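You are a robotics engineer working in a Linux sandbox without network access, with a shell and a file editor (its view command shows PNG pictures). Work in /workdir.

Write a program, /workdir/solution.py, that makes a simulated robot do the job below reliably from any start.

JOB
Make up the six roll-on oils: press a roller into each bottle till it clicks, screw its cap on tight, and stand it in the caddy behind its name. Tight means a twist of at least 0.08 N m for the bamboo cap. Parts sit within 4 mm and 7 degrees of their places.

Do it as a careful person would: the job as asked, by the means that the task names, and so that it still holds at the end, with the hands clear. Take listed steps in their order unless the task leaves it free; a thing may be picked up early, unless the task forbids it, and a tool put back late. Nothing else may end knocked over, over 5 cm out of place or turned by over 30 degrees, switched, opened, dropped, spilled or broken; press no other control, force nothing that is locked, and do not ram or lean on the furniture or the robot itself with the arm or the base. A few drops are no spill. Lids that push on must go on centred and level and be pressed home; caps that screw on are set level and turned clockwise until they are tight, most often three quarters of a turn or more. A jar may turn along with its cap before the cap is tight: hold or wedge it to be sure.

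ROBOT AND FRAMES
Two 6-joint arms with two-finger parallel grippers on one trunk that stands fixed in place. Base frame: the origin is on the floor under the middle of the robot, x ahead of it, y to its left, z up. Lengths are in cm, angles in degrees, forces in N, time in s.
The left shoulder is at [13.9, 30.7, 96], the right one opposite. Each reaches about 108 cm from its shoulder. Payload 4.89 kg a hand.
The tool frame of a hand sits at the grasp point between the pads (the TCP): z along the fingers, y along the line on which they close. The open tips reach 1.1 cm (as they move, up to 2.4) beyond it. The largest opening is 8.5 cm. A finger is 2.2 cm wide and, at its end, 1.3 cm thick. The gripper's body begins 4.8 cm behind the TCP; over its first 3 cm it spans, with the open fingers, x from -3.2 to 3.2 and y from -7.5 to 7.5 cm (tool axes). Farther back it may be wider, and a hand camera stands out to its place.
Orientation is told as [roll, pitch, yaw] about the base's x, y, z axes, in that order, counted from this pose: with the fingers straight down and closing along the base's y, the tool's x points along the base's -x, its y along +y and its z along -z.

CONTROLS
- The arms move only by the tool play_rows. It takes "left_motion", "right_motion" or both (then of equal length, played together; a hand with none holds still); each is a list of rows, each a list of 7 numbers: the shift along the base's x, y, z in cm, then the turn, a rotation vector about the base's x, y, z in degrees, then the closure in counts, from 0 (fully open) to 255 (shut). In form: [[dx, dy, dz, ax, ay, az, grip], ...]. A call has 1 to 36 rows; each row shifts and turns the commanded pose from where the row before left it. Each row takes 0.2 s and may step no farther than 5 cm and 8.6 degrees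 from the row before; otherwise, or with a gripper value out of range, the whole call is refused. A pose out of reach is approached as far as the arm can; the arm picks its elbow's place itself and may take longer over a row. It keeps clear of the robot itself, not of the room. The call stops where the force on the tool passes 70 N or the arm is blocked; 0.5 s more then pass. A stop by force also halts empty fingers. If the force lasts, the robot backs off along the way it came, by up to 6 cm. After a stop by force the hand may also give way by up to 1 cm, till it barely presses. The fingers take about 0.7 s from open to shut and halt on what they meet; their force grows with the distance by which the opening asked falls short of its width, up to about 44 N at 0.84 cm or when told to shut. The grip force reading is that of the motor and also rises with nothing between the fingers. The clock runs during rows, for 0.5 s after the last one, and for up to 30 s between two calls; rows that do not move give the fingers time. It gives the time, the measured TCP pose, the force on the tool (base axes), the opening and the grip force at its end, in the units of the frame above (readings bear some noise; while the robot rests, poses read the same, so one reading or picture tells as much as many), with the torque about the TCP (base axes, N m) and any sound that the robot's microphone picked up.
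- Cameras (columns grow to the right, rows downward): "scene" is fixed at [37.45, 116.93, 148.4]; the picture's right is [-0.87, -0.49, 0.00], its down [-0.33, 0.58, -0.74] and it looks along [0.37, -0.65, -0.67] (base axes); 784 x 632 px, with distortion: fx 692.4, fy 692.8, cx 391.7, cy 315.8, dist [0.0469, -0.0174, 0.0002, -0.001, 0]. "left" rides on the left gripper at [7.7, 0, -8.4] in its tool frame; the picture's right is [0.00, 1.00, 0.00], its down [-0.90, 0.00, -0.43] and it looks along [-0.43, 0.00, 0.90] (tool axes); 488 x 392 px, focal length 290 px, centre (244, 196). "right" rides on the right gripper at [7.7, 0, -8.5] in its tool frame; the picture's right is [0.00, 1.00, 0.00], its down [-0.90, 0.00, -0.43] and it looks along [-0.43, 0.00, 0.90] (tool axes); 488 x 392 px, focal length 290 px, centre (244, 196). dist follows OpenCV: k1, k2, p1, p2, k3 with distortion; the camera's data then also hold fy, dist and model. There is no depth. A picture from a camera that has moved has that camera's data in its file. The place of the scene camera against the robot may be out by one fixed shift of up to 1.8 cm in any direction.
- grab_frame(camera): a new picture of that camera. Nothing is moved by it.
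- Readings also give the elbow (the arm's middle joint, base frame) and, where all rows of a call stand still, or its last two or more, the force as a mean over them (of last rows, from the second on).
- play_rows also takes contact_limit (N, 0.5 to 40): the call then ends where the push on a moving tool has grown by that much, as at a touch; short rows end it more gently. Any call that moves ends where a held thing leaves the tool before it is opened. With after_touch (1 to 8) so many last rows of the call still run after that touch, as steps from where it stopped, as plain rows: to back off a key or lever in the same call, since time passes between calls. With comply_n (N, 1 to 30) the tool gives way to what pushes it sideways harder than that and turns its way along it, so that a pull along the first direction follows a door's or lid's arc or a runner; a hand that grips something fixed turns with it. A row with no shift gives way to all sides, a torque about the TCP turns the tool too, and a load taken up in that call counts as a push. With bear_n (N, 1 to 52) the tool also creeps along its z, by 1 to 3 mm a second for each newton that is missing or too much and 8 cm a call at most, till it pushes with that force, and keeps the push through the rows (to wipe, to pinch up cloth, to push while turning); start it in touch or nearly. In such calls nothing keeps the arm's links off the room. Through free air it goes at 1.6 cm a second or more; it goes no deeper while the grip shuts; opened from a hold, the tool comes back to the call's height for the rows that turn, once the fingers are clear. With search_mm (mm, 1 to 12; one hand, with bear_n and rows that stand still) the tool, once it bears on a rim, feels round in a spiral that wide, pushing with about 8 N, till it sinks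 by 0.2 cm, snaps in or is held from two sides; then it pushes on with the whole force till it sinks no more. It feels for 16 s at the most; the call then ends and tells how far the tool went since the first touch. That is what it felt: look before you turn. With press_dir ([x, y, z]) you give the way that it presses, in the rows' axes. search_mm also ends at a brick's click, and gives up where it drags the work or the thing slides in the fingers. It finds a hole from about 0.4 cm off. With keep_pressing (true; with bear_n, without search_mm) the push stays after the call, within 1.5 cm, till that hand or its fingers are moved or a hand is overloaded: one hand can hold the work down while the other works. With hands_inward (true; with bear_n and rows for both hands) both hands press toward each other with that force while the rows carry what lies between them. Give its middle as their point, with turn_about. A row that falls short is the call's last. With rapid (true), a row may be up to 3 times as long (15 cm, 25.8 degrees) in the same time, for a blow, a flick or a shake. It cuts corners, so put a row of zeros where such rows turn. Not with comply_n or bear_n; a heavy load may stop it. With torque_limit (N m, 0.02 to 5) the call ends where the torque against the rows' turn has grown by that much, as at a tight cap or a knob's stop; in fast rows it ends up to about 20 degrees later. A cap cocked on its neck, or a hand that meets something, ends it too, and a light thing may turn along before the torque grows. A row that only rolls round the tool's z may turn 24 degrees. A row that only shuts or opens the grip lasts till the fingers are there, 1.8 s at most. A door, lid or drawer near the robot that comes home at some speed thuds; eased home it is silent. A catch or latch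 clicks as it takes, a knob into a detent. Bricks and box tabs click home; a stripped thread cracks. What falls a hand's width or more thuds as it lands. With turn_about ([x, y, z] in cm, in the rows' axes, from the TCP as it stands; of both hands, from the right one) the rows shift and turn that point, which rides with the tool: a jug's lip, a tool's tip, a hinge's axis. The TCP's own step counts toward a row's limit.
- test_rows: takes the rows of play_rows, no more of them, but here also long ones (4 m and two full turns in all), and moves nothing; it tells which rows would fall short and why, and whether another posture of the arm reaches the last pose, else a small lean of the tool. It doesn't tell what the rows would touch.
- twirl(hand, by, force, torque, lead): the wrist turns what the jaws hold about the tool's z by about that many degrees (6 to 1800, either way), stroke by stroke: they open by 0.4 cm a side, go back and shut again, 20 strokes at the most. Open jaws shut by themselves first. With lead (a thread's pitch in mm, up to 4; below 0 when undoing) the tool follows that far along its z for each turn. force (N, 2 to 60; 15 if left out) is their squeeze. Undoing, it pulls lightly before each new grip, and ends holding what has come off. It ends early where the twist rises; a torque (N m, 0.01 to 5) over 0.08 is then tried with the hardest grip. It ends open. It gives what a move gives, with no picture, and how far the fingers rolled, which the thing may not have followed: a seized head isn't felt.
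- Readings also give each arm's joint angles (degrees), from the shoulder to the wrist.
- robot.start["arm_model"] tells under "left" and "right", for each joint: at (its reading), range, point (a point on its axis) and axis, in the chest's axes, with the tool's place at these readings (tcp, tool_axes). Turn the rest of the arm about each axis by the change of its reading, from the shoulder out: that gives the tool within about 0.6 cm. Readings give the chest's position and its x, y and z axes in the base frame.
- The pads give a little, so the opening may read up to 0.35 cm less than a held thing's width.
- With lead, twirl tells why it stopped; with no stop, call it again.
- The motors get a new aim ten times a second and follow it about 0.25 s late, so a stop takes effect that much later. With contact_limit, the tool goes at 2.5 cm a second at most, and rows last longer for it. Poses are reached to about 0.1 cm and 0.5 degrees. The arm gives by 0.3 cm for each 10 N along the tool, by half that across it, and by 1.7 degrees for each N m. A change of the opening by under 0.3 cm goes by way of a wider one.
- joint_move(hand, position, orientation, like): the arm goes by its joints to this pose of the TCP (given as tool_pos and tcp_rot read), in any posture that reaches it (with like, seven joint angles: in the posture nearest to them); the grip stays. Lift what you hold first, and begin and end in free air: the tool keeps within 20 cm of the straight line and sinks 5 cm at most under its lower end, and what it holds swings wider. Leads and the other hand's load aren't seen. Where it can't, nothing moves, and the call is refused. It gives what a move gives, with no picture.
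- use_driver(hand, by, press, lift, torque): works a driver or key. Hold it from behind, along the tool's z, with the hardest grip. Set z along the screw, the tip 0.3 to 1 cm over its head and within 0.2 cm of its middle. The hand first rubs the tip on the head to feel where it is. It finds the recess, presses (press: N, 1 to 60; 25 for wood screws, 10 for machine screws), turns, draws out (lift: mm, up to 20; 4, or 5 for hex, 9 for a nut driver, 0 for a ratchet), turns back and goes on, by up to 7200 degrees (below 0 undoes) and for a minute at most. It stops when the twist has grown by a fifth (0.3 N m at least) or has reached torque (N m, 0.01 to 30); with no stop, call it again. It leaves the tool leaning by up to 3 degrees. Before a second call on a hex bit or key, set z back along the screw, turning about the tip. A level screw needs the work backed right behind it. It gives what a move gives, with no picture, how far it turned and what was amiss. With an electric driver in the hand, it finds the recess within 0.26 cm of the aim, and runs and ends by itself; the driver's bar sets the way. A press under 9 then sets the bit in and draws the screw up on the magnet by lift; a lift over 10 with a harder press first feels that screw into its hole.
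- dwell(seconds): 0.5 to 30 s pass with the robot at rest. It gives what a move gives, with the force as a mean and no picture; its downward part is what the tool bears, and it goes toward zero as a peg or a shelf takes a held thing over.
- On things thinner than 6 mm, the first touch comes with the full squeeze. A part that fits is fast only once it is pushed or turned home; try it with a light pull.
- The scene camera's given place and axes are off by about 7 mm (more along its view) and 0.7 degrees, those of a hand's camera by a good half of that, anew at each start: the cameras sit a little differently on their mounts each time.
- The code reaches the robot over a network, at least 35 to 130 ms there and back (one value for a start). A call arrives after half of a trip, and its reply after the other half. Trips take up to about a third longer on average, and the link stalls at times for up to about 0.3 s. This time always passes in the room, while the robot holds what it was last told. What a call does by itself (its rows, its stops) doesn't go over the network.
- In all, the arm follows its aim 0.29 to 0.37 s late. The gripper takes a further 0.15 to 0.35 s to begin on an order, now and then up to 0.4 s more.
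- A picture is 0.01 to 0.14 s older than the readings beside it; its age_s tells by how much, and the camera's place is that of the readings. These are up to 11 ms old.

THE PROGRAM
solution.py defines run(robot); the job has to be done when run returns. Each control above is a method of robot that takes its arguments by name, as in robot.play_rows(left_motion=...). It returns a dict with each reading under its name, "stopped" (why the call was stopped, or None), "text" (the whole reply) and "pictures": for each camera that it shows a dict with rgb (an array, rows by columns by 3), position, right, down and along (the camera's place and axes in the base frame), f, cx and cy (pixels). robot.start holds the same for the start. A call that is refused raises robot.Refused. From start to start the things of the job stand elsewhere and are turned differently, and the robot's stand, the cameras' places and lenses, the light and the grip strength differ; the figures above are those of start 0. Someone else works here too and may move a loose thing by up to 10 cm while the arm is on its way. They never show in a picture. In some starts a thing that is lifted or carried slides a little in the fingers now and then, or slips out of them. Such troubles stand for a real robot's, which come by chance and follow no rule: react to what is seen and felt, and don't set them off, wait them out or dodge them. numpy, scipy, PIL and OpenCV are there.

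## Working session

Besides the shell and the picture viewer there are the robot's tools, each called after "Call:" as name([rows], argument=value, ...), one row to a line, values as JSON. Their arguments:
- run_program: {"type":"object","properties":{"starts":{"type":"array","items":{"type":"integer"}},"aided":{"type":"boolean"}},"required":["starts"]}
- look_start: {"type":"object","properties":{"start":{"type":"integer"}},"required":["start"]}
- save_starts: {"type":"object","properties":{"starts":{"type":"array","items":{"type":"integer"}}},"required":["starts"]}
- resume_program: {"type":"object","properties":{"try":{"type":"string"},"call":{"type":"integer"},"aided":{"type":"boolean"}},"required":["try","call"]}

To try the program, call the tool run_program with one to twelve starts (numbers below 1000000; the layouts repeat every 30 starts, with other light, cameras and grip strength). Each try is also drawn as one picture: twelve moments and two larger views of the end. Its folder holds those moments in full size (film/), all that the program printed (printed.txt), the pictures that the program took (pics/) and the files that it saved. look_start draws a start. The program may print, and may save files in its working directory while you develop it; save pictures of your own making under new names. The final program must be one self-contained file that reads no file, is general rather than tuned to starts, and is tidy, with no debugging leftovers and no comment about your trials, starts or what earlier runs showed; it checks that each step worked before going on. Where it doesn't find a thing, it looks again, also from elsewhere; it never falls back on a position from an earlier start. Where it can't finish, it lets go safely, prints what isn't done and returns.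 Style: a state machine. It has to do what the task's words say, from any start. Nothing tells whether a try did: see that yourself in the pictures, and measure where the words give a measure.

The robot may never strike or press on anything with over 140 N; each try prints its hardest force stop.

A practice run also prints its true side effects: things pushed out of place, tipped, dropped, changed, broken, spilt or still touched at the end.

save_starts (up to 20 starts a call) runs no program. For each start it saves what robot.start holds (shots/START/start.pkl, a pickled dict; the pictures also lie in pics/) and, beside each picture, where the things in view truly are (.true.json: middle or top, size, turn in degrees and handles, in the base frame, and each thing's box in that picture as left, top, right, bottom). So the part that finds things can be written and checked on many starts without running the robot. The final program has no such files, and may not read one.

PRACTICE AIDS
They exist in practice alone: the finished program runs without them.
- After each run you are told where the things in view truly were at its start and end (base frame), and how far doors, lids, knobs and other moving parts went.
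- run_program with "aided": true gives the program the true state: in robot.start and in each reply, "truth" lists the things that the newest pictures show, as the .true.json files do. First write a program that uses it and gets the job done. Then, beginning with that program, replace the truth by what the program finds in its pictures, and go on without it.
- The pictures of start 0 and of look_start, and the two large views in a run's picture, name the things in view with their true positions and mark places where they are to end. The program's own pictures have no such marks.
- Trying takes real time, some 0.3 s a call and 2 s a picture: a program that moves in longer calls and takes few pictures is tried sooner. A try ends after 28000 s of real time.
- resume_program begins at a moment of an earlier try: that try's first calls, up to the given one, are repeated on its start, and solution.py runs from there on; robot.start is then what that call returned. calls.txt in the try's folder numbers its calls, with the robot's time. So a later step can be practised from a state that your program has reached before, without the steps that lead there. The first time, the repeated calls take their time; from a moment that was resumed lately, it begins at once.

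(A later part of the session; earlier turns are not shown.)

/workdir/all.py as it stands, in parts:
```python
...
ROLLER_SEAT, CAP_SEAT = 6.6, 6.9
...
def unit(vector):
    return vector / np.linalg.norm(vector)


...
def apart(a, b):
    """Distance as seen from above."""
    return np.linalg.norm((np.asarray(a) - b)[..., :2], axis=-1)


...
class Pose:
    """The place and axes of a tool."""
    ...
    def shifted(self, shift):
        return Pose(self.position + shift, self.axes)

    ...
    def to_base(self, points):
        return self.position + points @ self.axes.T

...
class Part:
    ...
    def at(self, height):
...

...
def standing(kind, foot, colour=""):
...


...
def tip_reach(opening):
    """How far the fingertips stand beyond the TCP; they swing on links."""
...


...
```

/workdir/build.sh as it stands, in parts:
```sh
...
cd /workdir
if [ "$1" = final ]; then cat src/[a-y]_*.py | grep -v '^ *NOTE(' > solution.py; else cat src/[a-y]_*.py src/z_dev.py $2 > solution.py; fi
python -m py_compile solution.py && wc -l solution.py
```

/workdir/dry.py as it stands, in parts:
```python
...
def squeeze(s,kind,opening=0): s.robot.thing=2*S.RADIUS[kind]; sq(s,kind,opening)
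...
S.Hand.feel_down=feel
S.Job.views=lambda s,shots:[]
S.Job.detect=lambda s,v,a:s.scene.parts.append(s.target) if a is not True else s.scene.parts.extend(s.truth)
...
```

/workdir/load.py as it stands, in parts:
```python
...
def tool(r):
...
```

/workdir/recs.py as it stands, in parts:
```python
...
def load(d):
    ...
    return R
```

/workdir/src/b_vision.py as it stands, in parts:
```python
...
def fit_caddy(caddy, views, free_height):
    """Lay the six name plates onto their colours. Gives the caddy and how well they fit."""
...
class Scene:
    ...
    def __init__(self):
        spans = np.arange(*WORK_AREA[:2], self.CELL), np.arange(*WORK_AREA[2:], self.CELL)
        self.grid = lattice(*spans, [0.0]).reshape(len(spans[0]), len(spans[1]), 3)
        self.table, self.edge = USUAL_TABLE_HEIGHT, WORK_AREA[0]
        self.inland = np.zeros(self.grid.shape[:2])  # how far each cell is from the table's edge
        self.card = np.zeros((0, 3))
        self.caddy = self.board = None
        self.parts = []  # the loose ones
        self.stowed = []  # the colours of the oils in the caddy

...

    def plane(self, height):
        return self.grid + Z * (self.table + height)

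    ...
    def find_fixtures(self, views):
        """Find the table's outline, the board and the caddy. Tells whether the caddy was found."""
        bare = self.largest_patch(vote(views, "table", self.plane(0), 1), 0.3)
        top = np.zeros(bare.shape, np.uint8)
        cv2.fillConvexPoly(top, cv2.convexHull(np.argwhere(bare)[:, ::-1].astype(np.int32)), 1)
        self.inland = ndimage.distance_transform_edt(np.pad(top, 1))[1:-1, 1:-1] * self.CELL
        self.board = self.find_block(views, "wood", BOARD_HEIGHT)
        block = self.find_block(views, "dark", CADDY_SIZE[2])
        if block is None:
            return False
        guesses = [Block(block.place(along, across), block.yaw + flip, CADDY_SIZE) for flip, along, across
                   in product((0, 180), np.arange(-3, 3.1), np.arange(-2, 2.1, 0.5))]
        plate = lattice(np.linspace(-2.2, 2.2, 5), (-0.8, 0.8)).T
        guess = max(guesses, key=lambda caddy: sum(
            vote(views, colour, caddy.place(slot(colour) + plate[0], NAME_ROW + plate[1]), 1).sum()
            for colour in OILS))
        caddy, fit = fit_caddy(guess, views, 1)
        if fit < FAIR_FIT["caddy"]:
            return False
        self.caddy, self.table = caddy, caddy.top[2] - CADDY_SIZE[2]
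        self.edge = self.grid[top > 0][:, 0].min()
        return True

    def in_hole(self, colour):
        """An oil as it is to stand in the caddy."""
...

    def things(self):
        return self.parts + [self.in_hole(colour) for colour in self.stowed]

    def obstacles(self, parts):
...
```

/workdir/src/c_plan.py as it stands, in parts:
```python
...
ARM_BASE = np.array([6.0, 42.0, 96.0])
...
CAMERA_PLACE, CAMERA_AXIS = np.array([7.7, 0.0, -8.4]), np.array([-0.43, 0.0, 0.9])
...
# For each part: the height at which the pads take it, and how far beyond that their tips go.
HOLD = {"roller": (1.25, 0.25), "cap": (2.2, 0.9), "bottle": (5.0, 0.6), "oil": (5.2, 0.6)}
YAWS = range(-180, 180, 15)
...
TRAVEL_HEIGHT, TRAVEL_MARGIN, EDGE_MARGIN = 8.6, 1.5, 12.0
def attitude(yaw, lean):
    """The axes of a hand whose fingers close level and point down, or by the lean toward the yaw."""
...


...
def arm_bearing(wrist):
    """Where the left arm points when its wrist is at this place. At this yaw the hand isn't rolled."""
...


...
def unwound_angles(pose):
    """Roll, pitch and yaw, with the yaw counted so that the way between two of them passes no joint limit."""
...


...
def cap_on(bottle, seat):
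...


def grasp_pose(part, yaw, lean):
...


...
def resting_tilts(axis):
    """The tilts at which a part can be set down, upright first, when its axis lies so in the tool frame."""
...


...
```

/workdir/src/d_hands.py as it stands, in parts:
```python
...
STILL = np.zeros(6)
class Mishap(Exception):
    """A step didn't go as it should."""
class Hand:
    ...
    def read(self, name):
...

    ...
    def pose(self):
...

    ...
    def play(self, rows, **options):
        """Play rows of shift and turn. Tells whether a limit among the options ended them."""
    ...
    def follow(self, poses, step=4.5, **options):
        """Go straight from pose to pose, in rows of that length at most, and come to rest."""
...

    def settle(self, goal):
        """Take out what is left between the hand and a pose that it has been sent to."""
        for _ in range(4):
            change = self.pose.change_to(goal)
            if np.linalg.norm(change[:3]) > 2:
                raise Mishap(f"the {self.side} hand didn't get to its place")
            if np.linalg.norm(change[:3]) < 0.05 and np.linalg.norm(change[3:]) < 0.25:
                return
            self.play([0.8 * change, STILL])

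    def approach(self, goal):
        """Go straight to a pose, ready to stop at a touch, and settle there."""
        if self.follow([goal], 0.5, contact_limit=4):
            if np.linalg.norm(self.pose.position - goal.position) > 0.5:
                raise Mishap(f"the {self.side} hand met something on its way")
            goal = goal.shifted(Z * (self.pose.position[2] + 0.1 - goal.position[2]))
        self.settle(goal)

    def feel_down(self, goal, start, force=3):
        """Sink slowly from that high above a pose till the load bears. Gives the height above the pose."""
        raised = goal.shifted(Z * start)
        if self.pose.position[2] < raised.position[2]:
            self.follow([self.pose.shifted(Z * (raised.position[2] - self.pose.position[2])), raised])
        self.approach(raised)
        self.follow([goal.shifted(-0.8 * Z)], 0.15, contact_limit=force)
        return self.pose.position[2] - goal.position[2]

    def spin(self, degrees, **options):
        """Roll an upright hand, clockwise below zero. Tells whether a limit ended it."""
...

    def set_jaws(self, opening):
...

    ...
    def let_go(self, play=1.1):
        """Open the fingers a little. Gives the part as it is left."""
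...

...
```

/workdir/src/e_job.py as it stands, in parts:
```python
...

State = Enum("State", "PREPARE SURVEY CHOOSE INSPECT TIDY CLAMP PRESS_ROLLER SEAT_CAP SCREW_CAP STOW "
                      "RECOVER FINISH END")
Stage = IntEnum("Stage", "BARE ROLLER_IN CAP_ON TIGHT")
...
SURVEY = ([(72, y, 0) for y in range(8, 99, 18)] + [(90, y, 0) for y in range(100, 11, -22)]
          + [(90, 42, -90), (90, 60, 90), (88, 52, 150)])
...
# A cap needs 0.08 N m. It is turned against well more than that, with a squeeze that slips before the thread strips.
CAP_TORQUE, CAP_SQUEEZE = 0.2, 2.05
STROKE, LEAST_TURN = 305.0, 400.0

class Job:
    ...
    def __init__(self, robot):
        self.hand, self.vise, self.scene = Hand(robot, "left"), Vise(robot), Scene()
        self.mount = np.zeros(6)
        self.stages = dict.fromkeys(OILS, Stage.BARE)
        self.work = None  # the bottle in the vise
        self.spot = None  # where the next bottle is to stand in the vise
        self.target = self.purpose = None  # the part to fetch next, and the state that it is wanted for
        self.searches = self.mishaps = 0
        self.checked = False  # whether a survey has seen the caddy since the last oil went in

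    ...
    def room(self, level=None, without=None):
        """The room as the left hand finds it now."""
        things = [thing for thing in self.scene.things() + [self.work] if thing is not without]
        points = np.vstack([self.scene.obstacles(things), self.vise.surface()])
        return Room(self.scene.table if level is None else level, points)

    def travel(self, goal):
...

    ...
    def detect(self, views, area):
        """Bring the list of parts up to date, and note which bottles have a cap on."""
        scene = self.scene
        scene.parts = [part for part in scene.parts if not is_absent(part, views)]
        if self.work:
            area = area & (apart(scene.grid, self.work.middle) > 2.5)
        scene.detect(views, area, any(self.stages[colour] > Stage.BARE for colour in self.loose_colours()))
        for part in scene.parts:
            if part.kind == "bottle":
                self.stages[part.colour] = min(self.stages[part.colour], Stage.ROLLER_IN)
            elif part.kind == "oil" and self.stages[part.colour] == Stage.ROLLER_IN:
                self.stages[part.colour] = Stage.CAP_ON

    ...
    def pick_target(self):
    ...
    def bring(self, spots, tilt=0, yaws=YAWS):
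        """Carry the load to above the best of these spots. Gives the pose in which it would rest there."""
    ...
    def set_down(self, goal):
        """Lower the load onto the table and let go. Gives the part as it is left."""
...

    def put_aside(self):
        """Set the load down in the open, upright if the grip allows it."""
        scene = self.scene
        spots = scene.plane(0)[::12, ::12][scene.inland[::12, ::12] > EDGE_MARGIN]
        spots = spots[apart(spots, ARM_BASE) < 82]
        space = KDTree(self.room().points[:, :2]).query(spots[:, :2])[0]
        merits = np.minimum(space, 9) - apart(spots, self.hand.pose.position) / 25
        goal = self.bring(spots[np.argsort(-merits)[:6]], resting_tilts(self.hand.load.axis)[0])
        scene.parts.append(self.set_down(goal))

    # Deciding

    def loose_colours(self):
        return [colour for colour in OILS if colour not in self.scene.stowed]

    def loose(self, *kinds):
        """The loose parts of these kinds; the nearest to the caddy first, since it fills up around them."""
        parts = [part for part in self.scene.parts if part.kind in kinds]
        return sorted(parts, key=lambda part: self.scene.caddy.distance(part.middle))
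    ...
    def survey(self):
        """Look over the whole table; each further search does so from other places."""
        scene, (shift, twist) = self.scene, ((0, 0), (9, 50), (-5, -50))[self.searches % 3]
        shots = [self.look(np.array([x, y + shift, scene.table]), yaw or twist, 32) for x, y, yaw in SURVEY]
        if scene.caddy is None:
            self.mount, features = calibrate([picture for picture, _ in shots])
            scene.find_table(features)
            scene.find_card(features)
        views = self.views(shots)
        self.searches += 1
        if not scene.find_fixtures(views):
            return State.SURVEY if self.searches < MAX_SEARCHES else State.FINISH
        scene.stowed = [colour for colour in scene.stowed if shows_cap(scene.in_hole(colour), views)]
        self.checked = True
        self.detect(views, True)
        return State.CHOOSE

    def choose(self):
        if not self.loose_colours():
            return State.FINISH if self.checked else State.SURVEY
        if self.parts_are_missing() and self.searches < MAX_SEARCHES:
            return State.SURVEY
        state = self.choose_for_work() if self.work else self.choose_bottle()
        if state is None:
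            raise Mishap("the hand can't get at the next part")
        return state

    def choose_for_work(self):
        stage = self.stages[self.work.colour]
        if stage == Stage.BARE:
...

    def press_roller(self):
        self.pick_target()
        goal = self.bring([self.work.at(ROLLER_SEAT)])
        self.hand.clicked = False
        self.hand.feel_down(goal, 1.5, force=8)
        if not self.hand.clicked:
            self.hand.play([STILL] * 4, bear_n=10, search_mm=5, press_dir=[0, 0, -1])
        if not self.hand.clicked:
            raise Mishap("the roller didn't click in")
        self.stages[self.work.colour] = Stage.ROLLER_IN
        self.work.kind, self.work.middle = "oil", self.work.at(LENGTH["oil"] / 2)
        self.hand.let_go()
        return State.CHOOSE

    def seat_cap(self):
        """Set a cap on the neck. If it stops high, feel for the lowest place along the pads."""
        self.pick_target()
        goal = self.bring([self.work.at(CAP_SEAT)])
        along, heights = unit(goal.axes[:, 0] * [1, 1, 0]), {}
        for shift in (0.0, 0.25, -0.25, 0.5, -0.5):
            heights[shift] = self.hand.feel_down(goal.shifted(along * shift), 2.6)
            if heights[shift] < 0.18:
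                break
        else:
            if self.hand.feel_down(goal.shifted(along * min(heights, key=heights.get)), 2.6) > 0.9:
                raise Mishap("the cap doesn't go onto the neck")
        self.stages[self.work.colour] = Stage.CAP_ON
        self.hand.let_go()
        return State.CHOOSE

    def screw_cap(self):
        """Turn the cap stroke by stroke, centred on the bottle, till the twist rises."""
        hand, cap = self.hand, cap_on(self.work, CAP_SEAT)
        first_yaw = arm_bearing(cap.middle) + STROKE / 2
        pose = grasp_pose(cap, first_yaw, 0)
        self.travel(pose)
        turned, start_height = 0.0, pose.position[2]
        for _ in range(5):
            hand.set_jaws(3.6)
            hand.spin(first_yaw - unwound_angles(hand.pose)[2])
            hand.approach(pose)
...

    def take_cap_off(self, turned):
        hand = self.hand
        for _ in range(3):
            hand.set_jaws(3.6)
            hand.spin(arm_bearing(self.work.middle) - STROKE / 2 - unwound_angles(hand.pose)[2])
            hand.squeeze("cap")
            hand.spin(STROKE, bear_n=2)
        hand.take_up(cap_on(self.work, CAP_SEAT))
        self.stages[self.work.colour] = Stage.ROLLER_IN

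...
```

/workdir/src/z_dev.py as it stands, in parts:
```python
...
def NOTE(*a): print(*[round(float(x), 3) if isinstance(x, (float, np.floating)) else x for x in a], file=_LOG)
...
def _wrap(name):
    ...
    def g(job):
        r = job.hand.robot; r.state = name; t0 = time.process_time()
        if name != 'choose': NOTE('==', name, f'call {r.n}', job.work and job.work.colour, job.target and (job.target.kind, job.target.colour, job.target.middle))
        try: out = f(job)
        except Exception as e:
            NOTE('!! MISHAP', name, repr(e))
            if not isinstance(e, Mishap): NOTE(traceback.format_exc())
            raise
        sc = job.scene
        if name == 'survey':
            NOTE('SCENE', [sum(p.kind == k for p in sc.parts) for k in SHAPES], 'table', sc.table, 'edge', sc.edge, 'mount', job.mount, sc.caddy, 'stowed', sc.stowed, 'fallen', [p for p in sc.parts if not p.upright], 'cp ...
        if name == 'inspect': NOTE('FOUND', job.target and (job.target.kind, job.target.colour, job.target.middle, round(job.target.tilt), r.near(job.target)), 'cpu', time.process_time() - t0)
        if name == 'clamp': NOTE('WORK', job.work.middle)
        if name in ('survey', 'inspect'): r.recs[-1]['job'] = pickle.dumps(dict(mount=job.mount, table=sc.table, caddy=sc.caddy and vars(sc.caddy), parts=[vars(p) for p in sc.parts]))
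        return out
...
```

```bash
cd /workdir && awk '/== seat_cap/{f=1} /== recover/{if(f)exit} f' runs/010_start0/log.txt | cut -c1-250
```

```text
== seat_cap call 88 red ('cap', '', array([82.07, 21.77, 75.47]))
  #89 t207.7 l 18r [82.25, 21.86, 81.13] [-0.2, 0.2, 0.0] F [-0.2, 0.3, -0.3] Tz 0.0 w 8.49 0.1  
  #90 t209.3 l 1r [82.25, 21.86, 81.14] [-0.2, 0.1, 0.0] F [-0.6, 0.1, -0.1] Tz -0.03 w 3.88 0.0  
  #91 t212.1 l 10r [82.04, 21.74, 77.62] [-0.2, 0.2, 0.0] F [0.1, -0.3, 0.5] Tz 0.01 w 3.88 0.0 {'contact_limit': 4} 
  #92 t213.3 l 2r [82.05, 21.74, 77.63] [-0.2, 0.1, 0.0] F [0.3, 1.2, -0.1] Tz 0.0 w 3.88 0.1  
  #93 t215.0 l 1r [82.03, 21.73, 77.63] [0.0, -0.3, 0.0] F [0.2, -0.4, 0.9] Tz -0.02 w 2.54 43.7  
  #94 t218.1 l 11r [64.08, 21.08, 89.22] [0.1, 0.1, 14.9] F [0.0, 0.4, 0.2] Tz -0.02 w 2.54 43.7  
  #95 t220.3 l 7r [63.82, 21.08, 87.2] [-0.3, -0.5, 15.3] F [-0.6, 0.9, 0.4] Tz 0.0 w 2.54 43.7 {'contact_limit': 4} 
  #96 t221.6 l 2r [63.94, 21.03, 87.2] [0.2, -0.3, 14.8] F [0.6, 0.4, -0.2] Tz -0.02 w 2.54 44.0  
  #97 t222.8 l 2r [64.02, 21.07, 87.11] [0.2, -0.4, 14.8] F [0.1, -0.8, -0.9] Tz -0.01 w 2.54 43.9  
  #98 t224.0 l 2r [63.92, 21.04, 87.1] [-0.3, -0.5, 15.2] F [-0.2, 0.0, 0.2] Tz 0.01 w 2.54 43.4  
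  #99 t225.2 l 2r [63.89, 21.11, 87.08] [0.1, 0.1, 15.2] F [-0.5, -0.4, -0.1] Tz 0.01 w 2.54 44.0  
  #100 t229.4 l 25r [63.91, 21.06, 84.91] [0.2, -0.3, 15.2] F [-0.3, 0.6, -0.4] Tz 0.01 w 2.54 43.6 {'contact_limit': 3} ["stopped in row 18 (left hand): the force on the tool changed by as much as was asked; the commanded pose now lies on the row's 
FEEL cap 0.38 xy [-0.03 -0.  ] lean 0 click True
  #101 t231.1 l 4r [63.73, 20.98, 87.17] [-0.3, -0.4, 14.7] F [0.0, -0.5, 0.9] Tz 0.0 w 2.54 43.8  
  #102 t232.5 l 3r [63.72, 21.03, 87.18] [0.0, -0.3, 15.1] F [-0.7, 0.0, 0.2] Tz 0.01 w 2.54 44.3 {'contact_limit': 4} 
  #103 t233.7 l 2r [63.71, 21.03, 87.07] [0.0, -0.3, 15.1] F [0.3, 0.3, -0.5] Tz 0.01 w 2.54 43.5  
  #104 t234.9 l 2r [63.61, 20.96, 87.08] [0.0, -0.3, 15.1] F [-1.1, 0.2, 1.2] Tz -0.02 w 2.54 44.0  
  #105 t236.1 l 2r [63.7, 21.03, 87.17] [0.0, -0.3, 15.1] F [-0.5, -0.4, 0.5] Tz 0.0 w 2.54 43.6  
  #106 t237.3 l 2r [63.7, 21.02, 87.17] [0.0, -0.3, 14.6] F [-0.4, 0.1, -0.6] Tz 0.0 w 2.54 43.9  
  #107 t241.4 l 25r [63.72, 21.03, 84.96] [0.0, -0.4, 15.1] F [0.1, 0.3, 0.6] Tz -0.03 w 2.54 44.1 {'contact_limit': 3} ["stopped in row 17 (left hand): the force on the tool changed by as much as was asked; the commanded pose now lies on the row's l
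FEEL cap 0.43 xy [0.02 0.03] lean 0 click True
  #108 t243.0 l 4r [64.23, 21.14, 87.14] [0.1, -0.3, 15.1] F [-0.9, -0.8, -0.9] Tz -0.01 w 2.54 44.1  
  #109 t244.4 l 3r [64.14, 21.08, 87.13] [0.0, -0.3, 15.1] F [-0.1, 0.4, 0.3] Tz -0.03 w 2.54 43.9 {'contact_limit': 4} 
  #110 t245.7 l 2r [64.23, 21.13, 87.14] [0.0, -0.3, 14.6] F [0.2, -0.7, 0.4] Tz -0.01 w 2.54 43.6  
  #111 t246.9 l 2r [64.19, 21.22, 87.13] [0.0, -0.3, 15.1] F [0.4, 0.4, -0.5] Tz -0.03 w 2.54 44.3  
  #112 t248.1 l 2r [64.14, 21.05, 87.14] [0.0, -0.3, 15.1] F [-0.3, -0.9, 0.6] Tz -0.03 w 2.54 43.6  
  #113 t249.3 l 2r [64.13, 21.05, 87.14] [0.0, -0.3, 15.1] F [-0.3, 0.0, -0.4] Tz -0.03 w 2.54 44.7  
  #114 t252.1 l 25r [64.1, 21.04, 85.94] [0.1, -0.3, 15.1] F [-1.8, 0.2, 0.3] Tz 0.01 w 2.54 44.1 {'contact_limit': 3} ["stopped in row 11 (left hand): the force on the tool changed by as much as was asked; the commanded pose now lies on the row's li
FEEL cap 1.41 xy [-0.08 -0.09] lean 0 click True
  #115 t253.7 l 4r [63.54, 20.96, 87.11] [0.0, -0.3, 15.1] F [0.0, 0.4, 0.0] Tz 0.02 w 2.54 43.4  
  #116 t255.2 l 3r [63.48, 20.89, 87.1] [0.0, -0.3, 14.6] F [-0.4, -0.2, -0.2] Tz -0.01 w 2.54 43.5 {'contact_limit': 4} 
  #117 t256.4 l 2r [63.48, 20.89, 87.1] [0.0, -0.3, 15.1] F [0.2, -0.7, -0.1] Tz 0.02 w 2.54 43.8  
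  #118 t257.6 l 2r [63.43, 20.98, 87.12] [0.0, -0.3, 15.1] F [-0.4, -0.1, 0.3] Tz 0.01 w 2.54 43.4  
  #119 t258.8 l 2r [63.38, 20.95, 87.18] [0.0, -0.3, 15.1] F [-0.7, 0.1, 0.3] Tz 0.02 w 2.54 43.7  
  #120 t260.0 l 2r [63.51, 20.92, 87.17] [0.0, -0.3, 15.1] F [0.6, -0.6, 0.0] Tz -0.01 w 2.54 43.5  
  #121 t262.9 l 25r [63.56, 20.96, 85.94] [0.1, -0.4, 15.1] F [1.8, 0.2, 1.0] Tz -0.01 w 2.54 43.9 {'contact_limit': 3} ["stopped in row 11 (left hand): the force on the tool changed by as much as was asked; the commanded pose now lies on the row's l
FEEL cap 1.41 xy [0.1  0.03] lean 0 click True
  #122 t264.5 l 4r [64.35, 21.27, 87.21] [-0.1, 0.1, 14.6] F [0.3, -0.6, -0.1] Tz 0.0 w 2.54 43.5  
  #123 t265.9 l 3r [64.39, 21.16, 87.1] [0.0, -0.3, 15.1] F [-0.9, -0.4, -0.4] Tz 0.01 w 2.54 43.6 {'contact_limit': 4} 
  #124 t267.2 l 2r [64.49, 21.21, 87.1] [0.0, -0.3, 15.1] F [0.6, 1.3, 0.2] Tz -0.01 w 2.54 44.5  
  #125 t268.4 l 2r [64.38, 21.15, 87.21] [0.0, -0.3, 15.1] F [0.2, -0.8, -0.1] Tz 0.02 w 2.54 44.0  
  #126 t269.8 l 2r [64.42, 21.15, 87.09] [0.0, -0.4, 15.1] F [0.0, 0.1, -0.4] Tz 0.01 w 2.54 43.6  
  #127 t271.0 l 2r [64.46, 21.18, 87.08] [0.0, -0.3, 15.1] F [0.0, 0.7, 0.4] Tz -0.01 w 2.54 43.9  
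  #128 t273.4 l 25r [64.33, 21.22, 86.18] [0.0, -0.3, 15.1] F [0.0, -0.5, 0.2] Tz -0.02 w 2.54 43.7 {'contact_limit': 3} ["stopped in row 9 (left hand): the force on the tool changed by as much as was asked; the commanded pose now lies on the row's l
FEEL cap 1.65 xy [-0.1   0.03] lean 0 click True
  #129 t275.0 l 4r [64.0, 21.01, 87.1] [0.0, -0.4, 14.6] F [-0.8, -0.3, 0.5] Tz 0.02 w 2.54 44.1  
  #130 t276.4 l 3r [63.97, 21.1, 87.12] [0.0, -0.4, 15.1] F [-0.3, 0.1, 0.7] Tz -0.01 w 2.54 44.1 {'contact_limit': 4} 
  #131 t280.6 l 25r [63.97, 21.08, 84.98] [0.0, -0.3, 15.1] F [-0.2, 0.5, 0.5] Tz 0.03 w 2.54 44.0 {'contact_limit': 3} ["stopped in row 17 (left hand): the force on the tool changed by as much as was asked; the commanded pose now lies on the row's l
FEEL cap 0.45 xy [0.03 0.02] lean 0 click True
  #132 t282.2 l 1r [63.97, 21.08, 84.98] [0.0, -0.3, 15.1] F [0.0, -1.1, 0.2] Tz 0.01 w 3.71 0.1  
== screw_cap call 132 red ('cap', '', array([82.07, 21.77, 75.47]))
  #133 t287.6 l 22r [64.0, 21.14, 93.54] [-0.2, 0.0, 145.2] F [-0.3, 0.2, -0.2] Tz 0.0 w 3.71 0.1  
  #134 t289.3 l 1r [64.0, 21.14, 93.54] [-0.2, 0.0, 145.2] F [0.4, -0.2, 0.2] Tz 0.01 w 3.66 0.0  
  #135 t290.3 l 1r [64.0, 21.14, 93.54] [-0.2, 0.0, 145.2] F [0.3, 0.0, 0.0] Tz -0.03 w 3.66 0.2  
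  #136 t295.3 l 21r [63.96, 21.15, 84.73] [-0.2, 0.0, 145.2] F [0.1, 0.8, 0.4] Tz -0.01 w 3.66 0.0 {'contact_limit': 4} 
  #137 t296.6 l 2r [64.0, 21.03, 84.48] [0.3, -0.2, 144.7] F [-0.4, 0.0, -0.9] Tz -0.01 w 3.66 0.2  
  #138 t297.8 l 2r [63.98, 21.03, 84.47] [-0.2, 0.0, 145.2] F [0.2, 0.3, 0.2] Tz 0.01 w 3.66 0.1  
  #139 t299.0 l 2r [64.03, 21.14, 84.47] [-0.1, 0.0, 145.2] F [0.5, -0.1, 0.4] Tz 0.01 w 3.66 0.0  
  #140 t300.2 l 2r [64.03, 21.05, 84.56] [0.3, 0.2, 145.2] F [0.0, 0.4, 0.0] Tz -0.02 w 3.66 0.0  
  #141 t301.6 l 1r [64.04, 21.04, 84.57] [0.3, 0.2, 145.2] F [-0.7, 0.3, 0.2] Tz -0.02 w 2.61 21.5  
  #142 t305.5 l 14r [64.06, 21.09, 84.32] [0.2, 0.1, -160.0] F [0.2, -0.1, 2.4] Tz 0.02 w 2.61 21.6 {'bear_n': 4, 'torque_limit': 0.2} 
  #143 t306.9 l 1r [64.04, 21.08, 84.22] [0.2, 0.1, -160.1] F [0.0, -0.4, -0.1] Tz -0.03 w 3.6 0.2  
  #144 t310.5 l 14r [64.0, 21.05, 84.25] [0.1, 0.0, 145.2] F [-0.1, -0.3, -0.2] Tz 0.03 w 3.6 0.0  
  #145 t311.9 l 3r [64.01, 21.05, 84.25] [0.0, 0.1, 145.1] F [-0.4, -0.1, -0.1] Tz -0.02 w 3.6 0.1 {'contact_limit': 4} 
  #146 t313.2 l 2r [63.99, 21.1, 84.33] [0.0, 0.1, 145.1] F [0.0, -1.2, 0.9] Tz 0.0 w 3.6 0.0  
  #147 t314.6 l 1r [63.98, 21.08, 84.33] [0.1, 0.1, 145.1] F [0.0, -0.9, 0.0] Tz -0.01 w 2.62 22.2  
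  #148 t318.5 l 14r [64.0, 21.09, 84.06] [0.0, 0.0, -159.8] F [-1.4, -1.1, 3.8] Tz 0.03 w 2.62 21.7 {'bear_n': 4, 'torque_limit': 0.2} 
  #149 t319.9 l 1r [63.97, 21.09, 83.97] [0.0, 0.0, -160.0] F [0.7, -0.1, 0.7] Tz -0.01 w 3.58 0.0  
  #150 t323.5 l 14r [63.99, 21.14, 83.92] [0.3, -0.1, 145.2] F [0.5, -0.2, 0.1] Tz 0.0 w 3.58 0.0  
  #151 t325.0 l 3r [63.99, 21.11, 84.02] [-0.2, 0.1, 145.1] F [0.2, -0.8, 0.1] Tz 0.01 w 3.58 0.1 {'contact_limit': 4} 
  #152 t326.2 l 2r [64.02, 21.05, 84.1] [-0.2, 0.1, 145.1] F [0.3, 0.4, 0.0] Tz -0.03 w 3.58 0.2  
  #153 t327.4 l 2r [63.96, 21.02, 84.09] [0.3, -0.1, 145.1] F [0.3, -0.2, -0.1] Tz -0.02 w 3.58 0.0  
  #154 t328.6 l 2r [63.94, 21.0, 83.99] [-0.2, 0.1, 145.1] F [-0.5, 0.7, 0.9] Tz -0.02 w 3.58 0.0  
  #155 t329.9 l 2r [64.05, 21.15, 84.13] [0.2, -0.1, 145.2] F [0.8, 0.7, 0.7] Tz 0.0 w 3.58 0.0  
  #156 t331.3 l 1r [64.01, 21.13, 84.02] [0.4, -0.1, 145.2] F [-0.4, -2.8, -0.2] Tz -0.02 w 2.61 21.6  
  #157 t333.7 l 14r [64.11, 21.11, 83.86] [0.1, 0.1, 6.9] F [0.4, 0.4, 0.6] Tz -0.13 w 2.54 20.0 {'bear_n': 4, 'torque_limit': 0.2} ['stopped in row 8 (left hand): the torque grew by the amount asked; the commanded pose is now the measured one']
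screw 748.251 0.13 0.667
  #158 t335.1 l 1r [64.11, 21.11, 83.86] [0.1, 0.1, 8.0] F [0.1, -0.3, 0.4] Tz -0.02 w 3.58 0.0  
  #159 t337.5 l 8r [64.11, 21.1, 83.86] [0.0, 0.0, -159.8] F [0.2, 0.7, 0.3] Tz -0.01 w 3.58 0.1  
  #160 t338.9 l 1r [64.1, 21.12, 83.88] [-0.1, 0.0, -159.8] F [-1.0, 1.1, 0.5] Tz 0.05 w 2.56 43.5  
  #161 t342.9 l 14r [64.13, 21.05, 84.13] [0.1, 0.2, 145.3] F [-0.9, 0.2, 1.9] Tz 0.03 w 2.56 43.9 {'bear_n': 2} 
  #162 t344.3 l 1r [64.11, 21.06, 84.03] [0.1, 0.2, 145.3] F [-0.3, 0.0, 0.3] Tz -0.03 w 3.56 0.0  
  #163 t347.9 l 14r [64.15, 21.12, 84.13] [-0.1, 0.0, -160.0] F [-0.3, 0.0, -0.2] Tz 0.01 w 3.56 0.1  
  #164 t349.5 l 1r [64.14, 21.14, 84.14] [0.1, 0.1, -160.0] F [-0.6, 1.2, 0.8] Tz -0.04 w 2.59 44.3  
  #165 t353.4 l 14r [64.19, 21.04, 84.38] [0.3, 0.0, 145.2] F [-1.8, -1.2, 2.6] Tz 0.0 w 2.59 44.1 {'bear_n': 2} 
  #166 t354.8 l 1r [64.17, 21.03, 84.29] [0.3, 0.0, 145.3] F [-0.2, 0.4, 0.4] Tz -0.02 w 3.61 0.0  
  #167 t358.5 l 14r [64.17, 21.06, 84.31] [0.0, -0.1, -160.1] F [-0.1, 0.5, -0.4] Tz -0.02 w 3.61 0.0  
  #168 t360.1 l 1r [64.15, 21.11, 84.35] [-0.1, 0.0, -160.1] F [-0.4, 2.0, 0.8] Tz -0.02 w 2.6 43.5  
  #169 t364.0 l 14r [64.17, 21.05, 84.43] [0.3, 0.1, 145.1] F [-0.4, 0.1, 2.3] Tz -0.01 w 2.6 43.2 {'bear_n': 2} 
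!! MISHAP screw_cap Mishap("the cap didn't take its thread")
```

```bash
cd /workdir && awk '/== press_roller/{f=1} /== survey/{if(f)exit} f' runs/010_start1/log.txt | cut -c1-330; awk '/== stow/{f=1} f' runs/010_start2/log.txt | cut -c1-200
```

```text
== press_roller call 72 red ('roller', '', array([91.83, 71.83, 74.91]))
  #73 t163.7 l 7r [91.62, 72.07, 80.45] [0.2, 10.0, 120.1] F [0.0, -0.1, -0.7] Tz -0.02 w 8.54 0.0  
  #74 t165.3 l 1r [91.62, 72.07, 80.45] [0.2, 10.0, 120.1] F [1.3, -0.1, 0.4] Tz 0.0 w 2.82 0.0  
  #75 t167.8 l 9r [91.67, 72.28, 77.25] [0.2, 10.0, 120.1] F [0.4, -0.7, -0.5] Tz 0.0 w 2.82 0.1 {'contact_limit': 4} 
  #76 t169.0 l 2r [91.62, 72.17, 77.22] [-0.3, 10.0, 120.0] F [0.3, -0.2, 0.3] Tz -0.02 w 2.82 0.1  
  #77 t170.1 l 2r [91.62, 72.18, 77.21] [-0.3, 10.0, 120.0] F [-0.3, 1.2, 0.2] Tz 0.0 w 2.82 0.1  
  #78 t171.3 l 2r [91.67, 72.07, 77.24] [0.2, 10.0, 120.1] F [-0.1, -0.1, -0.6] Tz 0.02 w 2.82 0.0  
  #79 t172.4 l 2r [91.64, 72.16, 77.12] [0.2, 10.0, 120.1] F [-0.8, 0.1, -0.4] Tz -0.03 w 2.82 0.0  
  #80 t173.8 l 1r [91.65, 72.16, 77.13] [0.2, 10.0, 120.1] F [-0.3, -0.1, 0.7] Tz 0.01 w 1.51 35.1  
  #81 t179.6 l 25r [64.03, 20.9, 86.8] [-0.2, 9.9, -15.1] F [0.1, -0.1, -0.1] Tz -0.01 w 1.51 34.8  
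  #82 t181.6 l 6r [64.23, 20.76, 85.36] [0.1, 10.3, -15.1] F [1.2, -0.5, 0.1] Tz 0.01 w 1.51 34.8 {'contact_limit': 4} 
  #83 t182.7 l 2r [64.18, 20.84, 85.28] [-0.2, 9.9, -15.1] F [-0.3, 0.9, -0.4] Tz -0.01 w 1.51 34.9  
  #84 t183.9 l 2r [64.17, 20.84, 85.28] [-0.2, 9.9, -15.1] F [0.3, -1.1, -0.8] Tz 0.02 w 1.51 34.6  
  #85 t185.0 l 2r [64.08, 20.78, 85.26] [0.1, 10.3, -15.1] F [0.5, -0.4, 0.4] Tz -0.02 w 1.51 34.6  
  #86 t186.2 l 2r [64.25, 20.76, 85.21] [0.2, 9.6, -15.1] F [0.6, -0.1, -0.1] Tz 0.03 w 1.51 34.1  
  #87 t189.6 l 18r [64.13, 20.78, 83.84] [-0.2, 9.9, -14.6] F [0.3, -0.9, 2.4] Tz -0.03 w 1.51 35.0 {'contact_limit': 8} ["stopped in row 14 (left hand): the force on the tool changed by as much as was asked; the commanded pose now lies on the row's line, as far "]
FEEL roller 0.11 xy [-0.03 -0.03] lean -10 click False
  #88 t192.0 l 4r [64.19, 20.77, 83.83] [0.1, 10.2, -14.6] F [-1.0, 0.8, 1.0] Tz -0.03 w 1.51 35.1 {'bear_n': 10, 'search_mm': 5, 'press_dir': [0, 0, -1]} ['the left tool went since the first touch: [0.06, -0.05, 0.05]', 'stopped in row 4 (left hand): it sank and bears again, or is held from two sides; the commanded pose is now 
!! MISHAP press_roller Mishap("the roller didn't click in")
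== recover call 88 red ('roller', '', array([91.83, 71.83, 74.91]))
  #89 t195.2 l 10r [80.36, 23.06, 85.85] [0.1, 10.0, 0.3] F [0.7, -0.5, 0.3] Tz 0.0 w 1.51 34.4  
  #90 t199.5 l 18r [80.44, 22.93, 78.26] [0.1, 10.1, -0.3] F [0.3, -0.2, -0.3] Tz -0.01 w 1.51 34.4 {'contact_limit': 4} 
  #91 t200.7 l 2r [80.43, 22.95, 78.37] [0.1, 10.1, -0.3] F [-1.1, -0.1, 0.4] Tz 0.05 w 1.51 35.2  
  #92 t201.8 l 2r [80.37, 23.06, 78.37] [-0.4, 9.8, 0.2] F [-0.9, -0.1, -0.2] Tz 0.02 w 1.51 34.7  
  #93 t203.0 l 2r [80.29, 22.98, 78.27] [0.1, 10.1, 0.2] F [0.2, 0.0, -0.4] Tz 0.01 w 1.51 34.3  
  #94 t204.1 l 2r [80.4, 22.96, 78.34] [0.1, 10.1, -0.3] F [-0.2, -0.1, -0.8] Tz 0.01 w 1.51 35.1  
  #95 t207.0 l 16r [80.44, 23.11, 77.13] [-0.3, 9.8, 0.2] F [0.3, -0.7, -0.1] Tz 0.0 w 1.51 34.6 {'contact_limit': 3} ["stopped in row 12 (left hand): the force on the tool changed by as much as was asked; the commanded pose now lies on the row's line, as far "]
FEEL roller -0.0 xy [0.06 0.11] lean -10 click False
  #96 t208.4 l 1r [80.37, 23.07, 77.13] [-0.3, 9.8, 0.2] F [-0.2, 0.0, -1.5] Tz -0.03 w 2.56 0.1  
  #97 t209.7 l 1r [80.37, 23.07, 77.13] [-0.3, 9.8, 0.2] F [-0.4, 0.2, -0.3] Tz -0.02 w 3.57 0.0  
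  #98 t212.1 l 8r [80.46, 23.07, 91.72] [-0.3, 9.8, 0.2] F [-0.1, -0.7, 0.2] Tz 0.0 w 3.57 0.0  
  #99 t213.4 r 1r [62.76, 20.31, 77.11] [-2.0, 82.2, -151.9] F [-0.1, -0.2, 0.0] Tz 0.04 w 4.61 0.1  
  #100 t215.8 r 8r [54.2, 15.31, 78.47] [-2.0, 82.2, -152.0] F [0.2, 0.3, 1.0] Tz 0.0 w 4.61 0.1  
== stow call 169 green ('cap', '', array([94.33, 25.67, 75.93]))
  #170 t332.9 l 24r [63.53, 12.03, 88.41] [0.1, 0.0, -134.9] F [-0.7, -0.2, 1.2] Tz -0.01 w 3.57 0.0  
  #171 t334.4 l 1r [63.53, 12.05, 88.49] [0.1, 0.0, -134.9] F [-0.2, -0.6, -0.1] Tz 0.01 w 3.93 0.0  
  #172 t337.2 l 11r [63.63, 12.04, 84.26] [0.1, 0.0, -134.9] F [0.8, 1.4, 0.2] Tz -0.02 w 3.93 0.0 {'contact_limit': 4} 
  #173 t338.2 l 2r [63.4, 12.02, 84.35] [0.1, 0.0, -134.9] F [0.6, 1.0, -0.1] Tz -0.02 w 3.93 0.1  
  #174 t339.2 l 2r [63.49, 11.99, 84.36] [-0.4, -0.3, -135.4] F [-0.3, -0.4, 0.5] Tz 0.04 w 3.93 0.1  
  #175 t340.3 l 2r [63.54, 12.07, 84.37] [-0.2, 0.4, -134.9] F [0.0, 0.1, -0.1] Tz 0.01 w 3.93 0.0  
  #176 t341.3 l 2r [63.54, 12.07, 84.37] [0.1, 0.0, -134.9] F [-0.6, -0.1, 0.0] Tz 0.03 w 3.93 0.0  
  #177 t342.8 l 1r [63.49, 12.0, 84.4] [0.0, 0.0, -134.8] F [-0.2, 1.0, 0.1] Tz 0.06 w 2.53 40.4  
  #178 t344.0 r 1r [62.56, 11.5, 77.78] [-1.0, 82.1, -151.5] F [0.5, -0.6, -0.7] Tz 0.03 w 4.59 0.2  
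  #179 t346.2 r 8r [53.93, 6.64, 79.22] [-1.0, 82.1, -151.5] F [-0.2, -0.1, -0.6] Tz -0.02 w 4.59 0.0  
  #180 t351.9 l 25r [88.02, 47.38, 93.05] [0.1, -0.2, 13.0] F [0.3, 0.1, -0.9] Tz 0.01 w 2.53 41.3  
  #182 t353.9 l 6r [93.48, 45.97, 90.16] [0.3, 0.1, 14.9] F [0.0, 0.4, -1.6] Tz -0.03 w 2.53 40.9  
caddy Block(top=array([93.1 , 49.03, 77.58]), yaw=np.float64(253.63364196777346), size=(35.0, 8.0, 3.2)) 0.783 Block(top=array([93.1 , 48.99, 77.58]), yaw=np.float64(253.46114196777344), size=(35.0, 8
  #184 t356.7 l 6r [93.47, 46.03, 88.33] [-0.4, 0.0, 14.9] F [0.2, -0.2, -0.4] Tz 0.01 w 2.53 40.8 {'contact_limit': 4} 
  #185 t357.7 l 2r [93.49, 46.03, 88.42] [0.3, 0.1, 14.9] F [0.2, -0.2, 0.6] Tz -0.01 w 2.53 40.9  
  #186 t358.8 l 2r [93.58, 46.04, 88.35] [-0.4, 0.0, 14.9] F [-0.4, -0.5, -1.2] Tz 0.03 w 2.53 41.1  
  #187 t359.8 l 2r [93.54, 46.07, 88.4] [0.0, -0.3, 15.4] F [0.2, 0.2, -0.7] Tz -0.01 w 2.53 41.0  
  #188 t360.8 l 2r [93.52, 45.95, 88.37] [0.3, 0.1, 14.9] F [0.6, -0.3, -0.4] Tz -0.04 w 2.53 41.0  
  #189 t366.1 l 28r [93.48, 46.05, 85.39] [-0.4, 0.0, 14.9] F [0.0, -0.6, 0.0] Tz 0.04 w 2.53 40.9 {'contact_limit': 3} ["stopped in row 23 (left hand): the force on the tool changed by as much as was
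FEEL oil -0.01 xy [-0.03  0.04] lean 0 click True
  #190 t367.3 l 1r [93.48, 46.05, 85.39] [-0.4, 0.0, 14.9] F [-0.5, 0.1, 0.1] Tz 0.01 w 3.51 0.1  
== finish call 190 None ('cap', '', array([94.33, 25.67, 75.93]))
  #191 t368.7 l 1r [93.48, 46.05, 85.39] [-0.4, 0.0, 14.9] F [-0.5, 0.5, -0.8] Tz 0.02 w 4.06 0.1  
  #192 t370.6 l 6r [93.36, 46.15, 92.55] [-0.4, 0.0, 14.9] F [-0.9, 0.0, 0.2] Tz -0.05 w 4.06 0.0  
  #193 t374.5 l 16r [59.02, 54.83, 104.12] [0.4, -0.2, 0.0] F [0.7, 0.2, -0.2] Tz 0.0 w 4.06 0.1  
REAL 380.256 cpu 29.379
```

View /workdir/runs/010_start2/film.png

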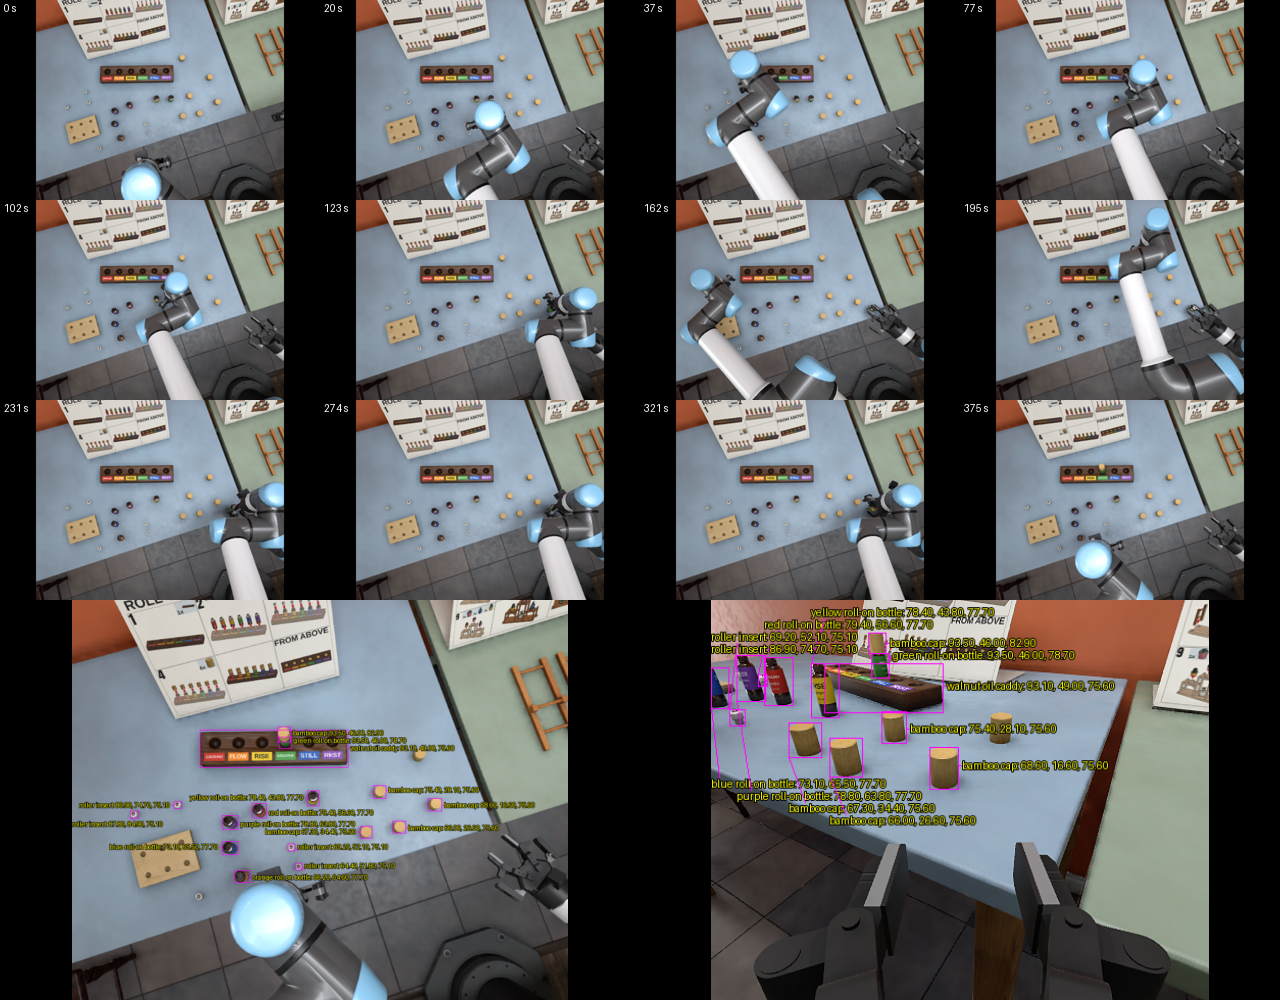

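```bash
cd /workdir && python - <<'E'
def sub(f,*pairs):
    s=open(f).read()
    for a,b in pairs:
        assert s.count(a)>=1,(f,a)
        s=s.replace(a,b)
    open(f,'w').write(s)
sub('src/b_vision.py',
('''        self.parts = []  # the loose ones
''','''        self.gauged = False  # whether the table's height is known by touch
        self.parts = []  # the loose ones
        self.work = None  # the bottle in the vise
'''),
('''        return self.parts + [self.in_hole(colour) for colour in self.stowed]
''','''        return self.parts + [self.in_hole(colour) for colour in self.stowed] + [self.work] * bool(self.work)
'''),
("fit_caddy(guess, views, 1)","fit_caddy(guess, views, not self.gauged)"),
('''    def plane(self, height):''','''    def shift_up(self, rise):
        self.table, self.card = self.table + rise, self.card + Z * rise
        for block in filter(None, (self.caddy, self.board)):
            block.top = block.top + Z * rise
        self.parts = [replace(part, middle=part.middle + Z * rise, floor=part.floor + rise) for part in self.parts]

    def plane(self, height):'''))
sub('src/c_plan.py',('"roller": (1.25, 0.25)','"roller": (1.3, 0.22)'))
s=open('src/d_hands.py').read()
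sub('src/d_hands.py',
(s[s.index('    def settle('):s.index('    def approach(')],'''    def settle(self, goal):
        """Bring the foot of the load, or else the pads, to their place at a pose that the hand is nearly in."""
        point = self.load.at(0) if self.load else 1.5 * Z
        for _ in range(3):
            miss = goal.to_base(point) - self.pose.to_base(point)
            if np.linalg.norm(miss) > 2:
                raise Mishap(f"the {self.side} hand didn't get to its place")
            if (np.abs(miss) < [0.06, 0.06, 0.09]).all():
                return
            self.play([np.r_[0.8 * miss, 0, 0, 0], STILL])

'''),
('''        self.follow([goal.shifted(-0.8 * Z)], 0.15, contact_limit=force)
''','''        self.follow([self.pose.shifted(-Z * (start + 1))], 0.15, contact_limit=force)
'''))
s=open('src/e_job.py').read()
sub('src/e_job.py',
('"PREPARE SURVEY CHOOSE INSPECT TIDY CLAMP PRESS_ROLLER SEAT_CAP SCREW_CAP STOW "\n                      "RECOVER FINISH END"','"PREPARE SURVEY GAUGE CHOOSE INSPECT TIDY CLAMP PRESS_ROLLER SEAT_CAP SCREW_CAP "\n                      "STOW RECOVER FINISH END"'),
('''        self.work = None  # the bottle in the vise
''',''),
("self.scene.things() + [self.work] if","self.scene.things() if"),
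('''        if self.work:
            area = area & (apart(scene.grid, self.work.middle) > 2.5)
''',''),
('self.work','self.scene.work'),
(s[s.index('    def put_aside('):s.index('    # Deciding')],'''    def open_spots(self):
        """A few places near the left hand, well within the table and its reach, with the most space around them."""
        spots = self.scene.plane(0)[::12, ::12][self.scene.inland[::12, ::12] > EDGE_MARGIN]
        spots = spots[apart(spots, ARM_BASE) < 82]
        space = KDTree(self.room().points[:, :2]).query(spots[:, :2])[0]
        return spots[np.argsort(apart(spots, self.hand.pose.position) / 25 - np.minimum(space, 9))[:6]]

    def put_aside(self):
        """Set the load down in the open, upright if the grip allows it."""
        goal = self.bring(self.open_spots(), resting_tilts(self.hand.load.axis)[0])
        self.scene.parts.append(self.set_down(goal))

'''),
('''        self.detect(views, True)
        return State.CHOOSE
''','''        self.detect(views, True)
        return State.CHOOSE if scene.gauged else State.GAUGE

    def gauge(self):
        """Touch the table. What the pictures had its height wrong by is how far the camera sits out along the tool."""
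        spot = self.open_spots()[0]
        goal = Pose(spot + Z * tip_reach(0), attitude(arm_bearing(spot), 0))
        self.travel(goal)
        self.hand.set_jaws(0)
        rise = self.hand.feel_down(goal, 1.5)
        self.scene.shift_up(rise)
        self.mount[:3] -= rise * np.array([0.0, CAMERA_AXIS[0], CAMERA_AXIS[2]])
        self.scene.gauged = rise > -0.8
        return State.CHOOSE if self.scene.gauged else State.GAUGE
'''),
)
s=open('src/e_job.py').read()
sub('src/e_job.py',
(s[s.index('    def press_roller('):s.index('    def take_cap_off(')],'''    def press_roller(self):
        hand, bottle = self.hand, self.scene.work
        self.pick_target()
        goal = self.bring([bottle.at(ROLLER_SEAT)])
        hand.clicked = False
        hand.feel_down(goal, 1.5, force=8)
        if not hand.clicked:
            hand.play([STILL] * 4, bear_n=10, search_mm=5, press_dir=[0, 0, -1])
        if not hand.clicked:
            raise Mishap("the roller didn't click in")
        self.stages[bottle.colour] = Stage.ROLLER_IN
        self.scene.work = standing("oil", bottle.at(0), bottle.colour)
        hand.let_go()
        return State.CHOOSE

    def seat_cap(self):
        """Set a cap on the neck. Where it stops high, on the roller, feel for the neck along the pads."""
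        hand, bottle = self.hand, self.scene.work
        self.pick_target()
        goal = self.bring([bottle.at(CAP_SEAT)])
        along = unit(goal.axes[:, 0] * [1, 1, 0])
        if not any(hand.feel_down(goal.shifted(along * shift), 2.6) < 0.9 for shift in (0.0, 0.25, -0.25, 0.5, -0.5)):
            raise Mishap("the cap doesn't go onto the neck")
        self.stages[bottle.colour] = Stage.CAP_ON
        hand.let_go()
        return State.CHOOSE

    def screw_cap(self):
        """Turn the cap stroke by stroke, centred on the bottle, till it has gone down its thread and is tight."""
        hand, cap = self.hand, cap_on(self.scene.work, CAP_SEAT)
        first_yaw = arm_bearing(cap.middle) + STROKE / 2
        start = grasp_pose(cap, first_yaw, 0)
        self.travel(start)
        hand.set_jaws(3.6)
        hand.approach(start)
        turned = twist = 0.0
        for _ in range(6):
            hand.settle(start.shifted(-Z * min(turned / 360 * CAP_PITCH, 0.6)))
            hand.squeeze("cap", CAP_SQUEEZE)
            if hand.spin(-STROKE, bear_n=4, torque_limit=CAP_TORQUE):
                hand.play([np.r_[0, 0, 0, 0, 0, -2.5]] * 4 + [STILL])
                twist = hand.read("wrist_torque")[2]
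            stroke = first_yaw - unwound_angles(hand.pose)[2]
            turned, sunk = turned + stroke, start.position[2] - hand.pose.position[2]
            hand.set_jaws(3.6)
            if twist > SURE_TORQUE:
                break
            hand.spin(stroke)
        NOTE("screw", turned, twist, sunk)
        if twist < SURE_TORQUE or turned < LEAST_TURN or sunk < 0.3:
            self.take_cap_off()
            raise Mishap("the cap didn't take its thread")
        self.stages[self.scene.work.colour] = Stage.TIGHT
        return State.CHOOSE

'''),
("def take_cap_off(self, turned):","def take_cap_off(self):"),
('''CAP_TORQUE, CAP_SQUEEZE = 0.2, 2.05
STROKE, LEAST_TURN = 305.0, 400.0''','''CAP_TORQUE, SURE_TORQUE, CAP_SQUEEZE = 0.2, 0.15, 2.0
CAP_PITCH, STROKE, LEAST_TURN = 0.3, 305.0, 400.0'''))
sub('src/z_dev.py',('job.work','job.scene.work'),("        if name == 'clamp'","        if name == 'gauge': NOTE('TABLE', sc.table, job.mount)\n        if name == 'clamp'"))
E
cat > /tmp/one.py <<'E'

MAX_MISHAPS=6
E
./build.sh dev /tmp/one.py; sed -i 's/^S.Job.views=/S.Job.gauge=lambda s:(setattr(s.scene,"gauged",True),S.State.CHOOSE)[1]\nS.Job.views=/' dry.py; timeout 40 python dry.py 0 | cut -c1-200
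```

```text
1457 solution.py
```

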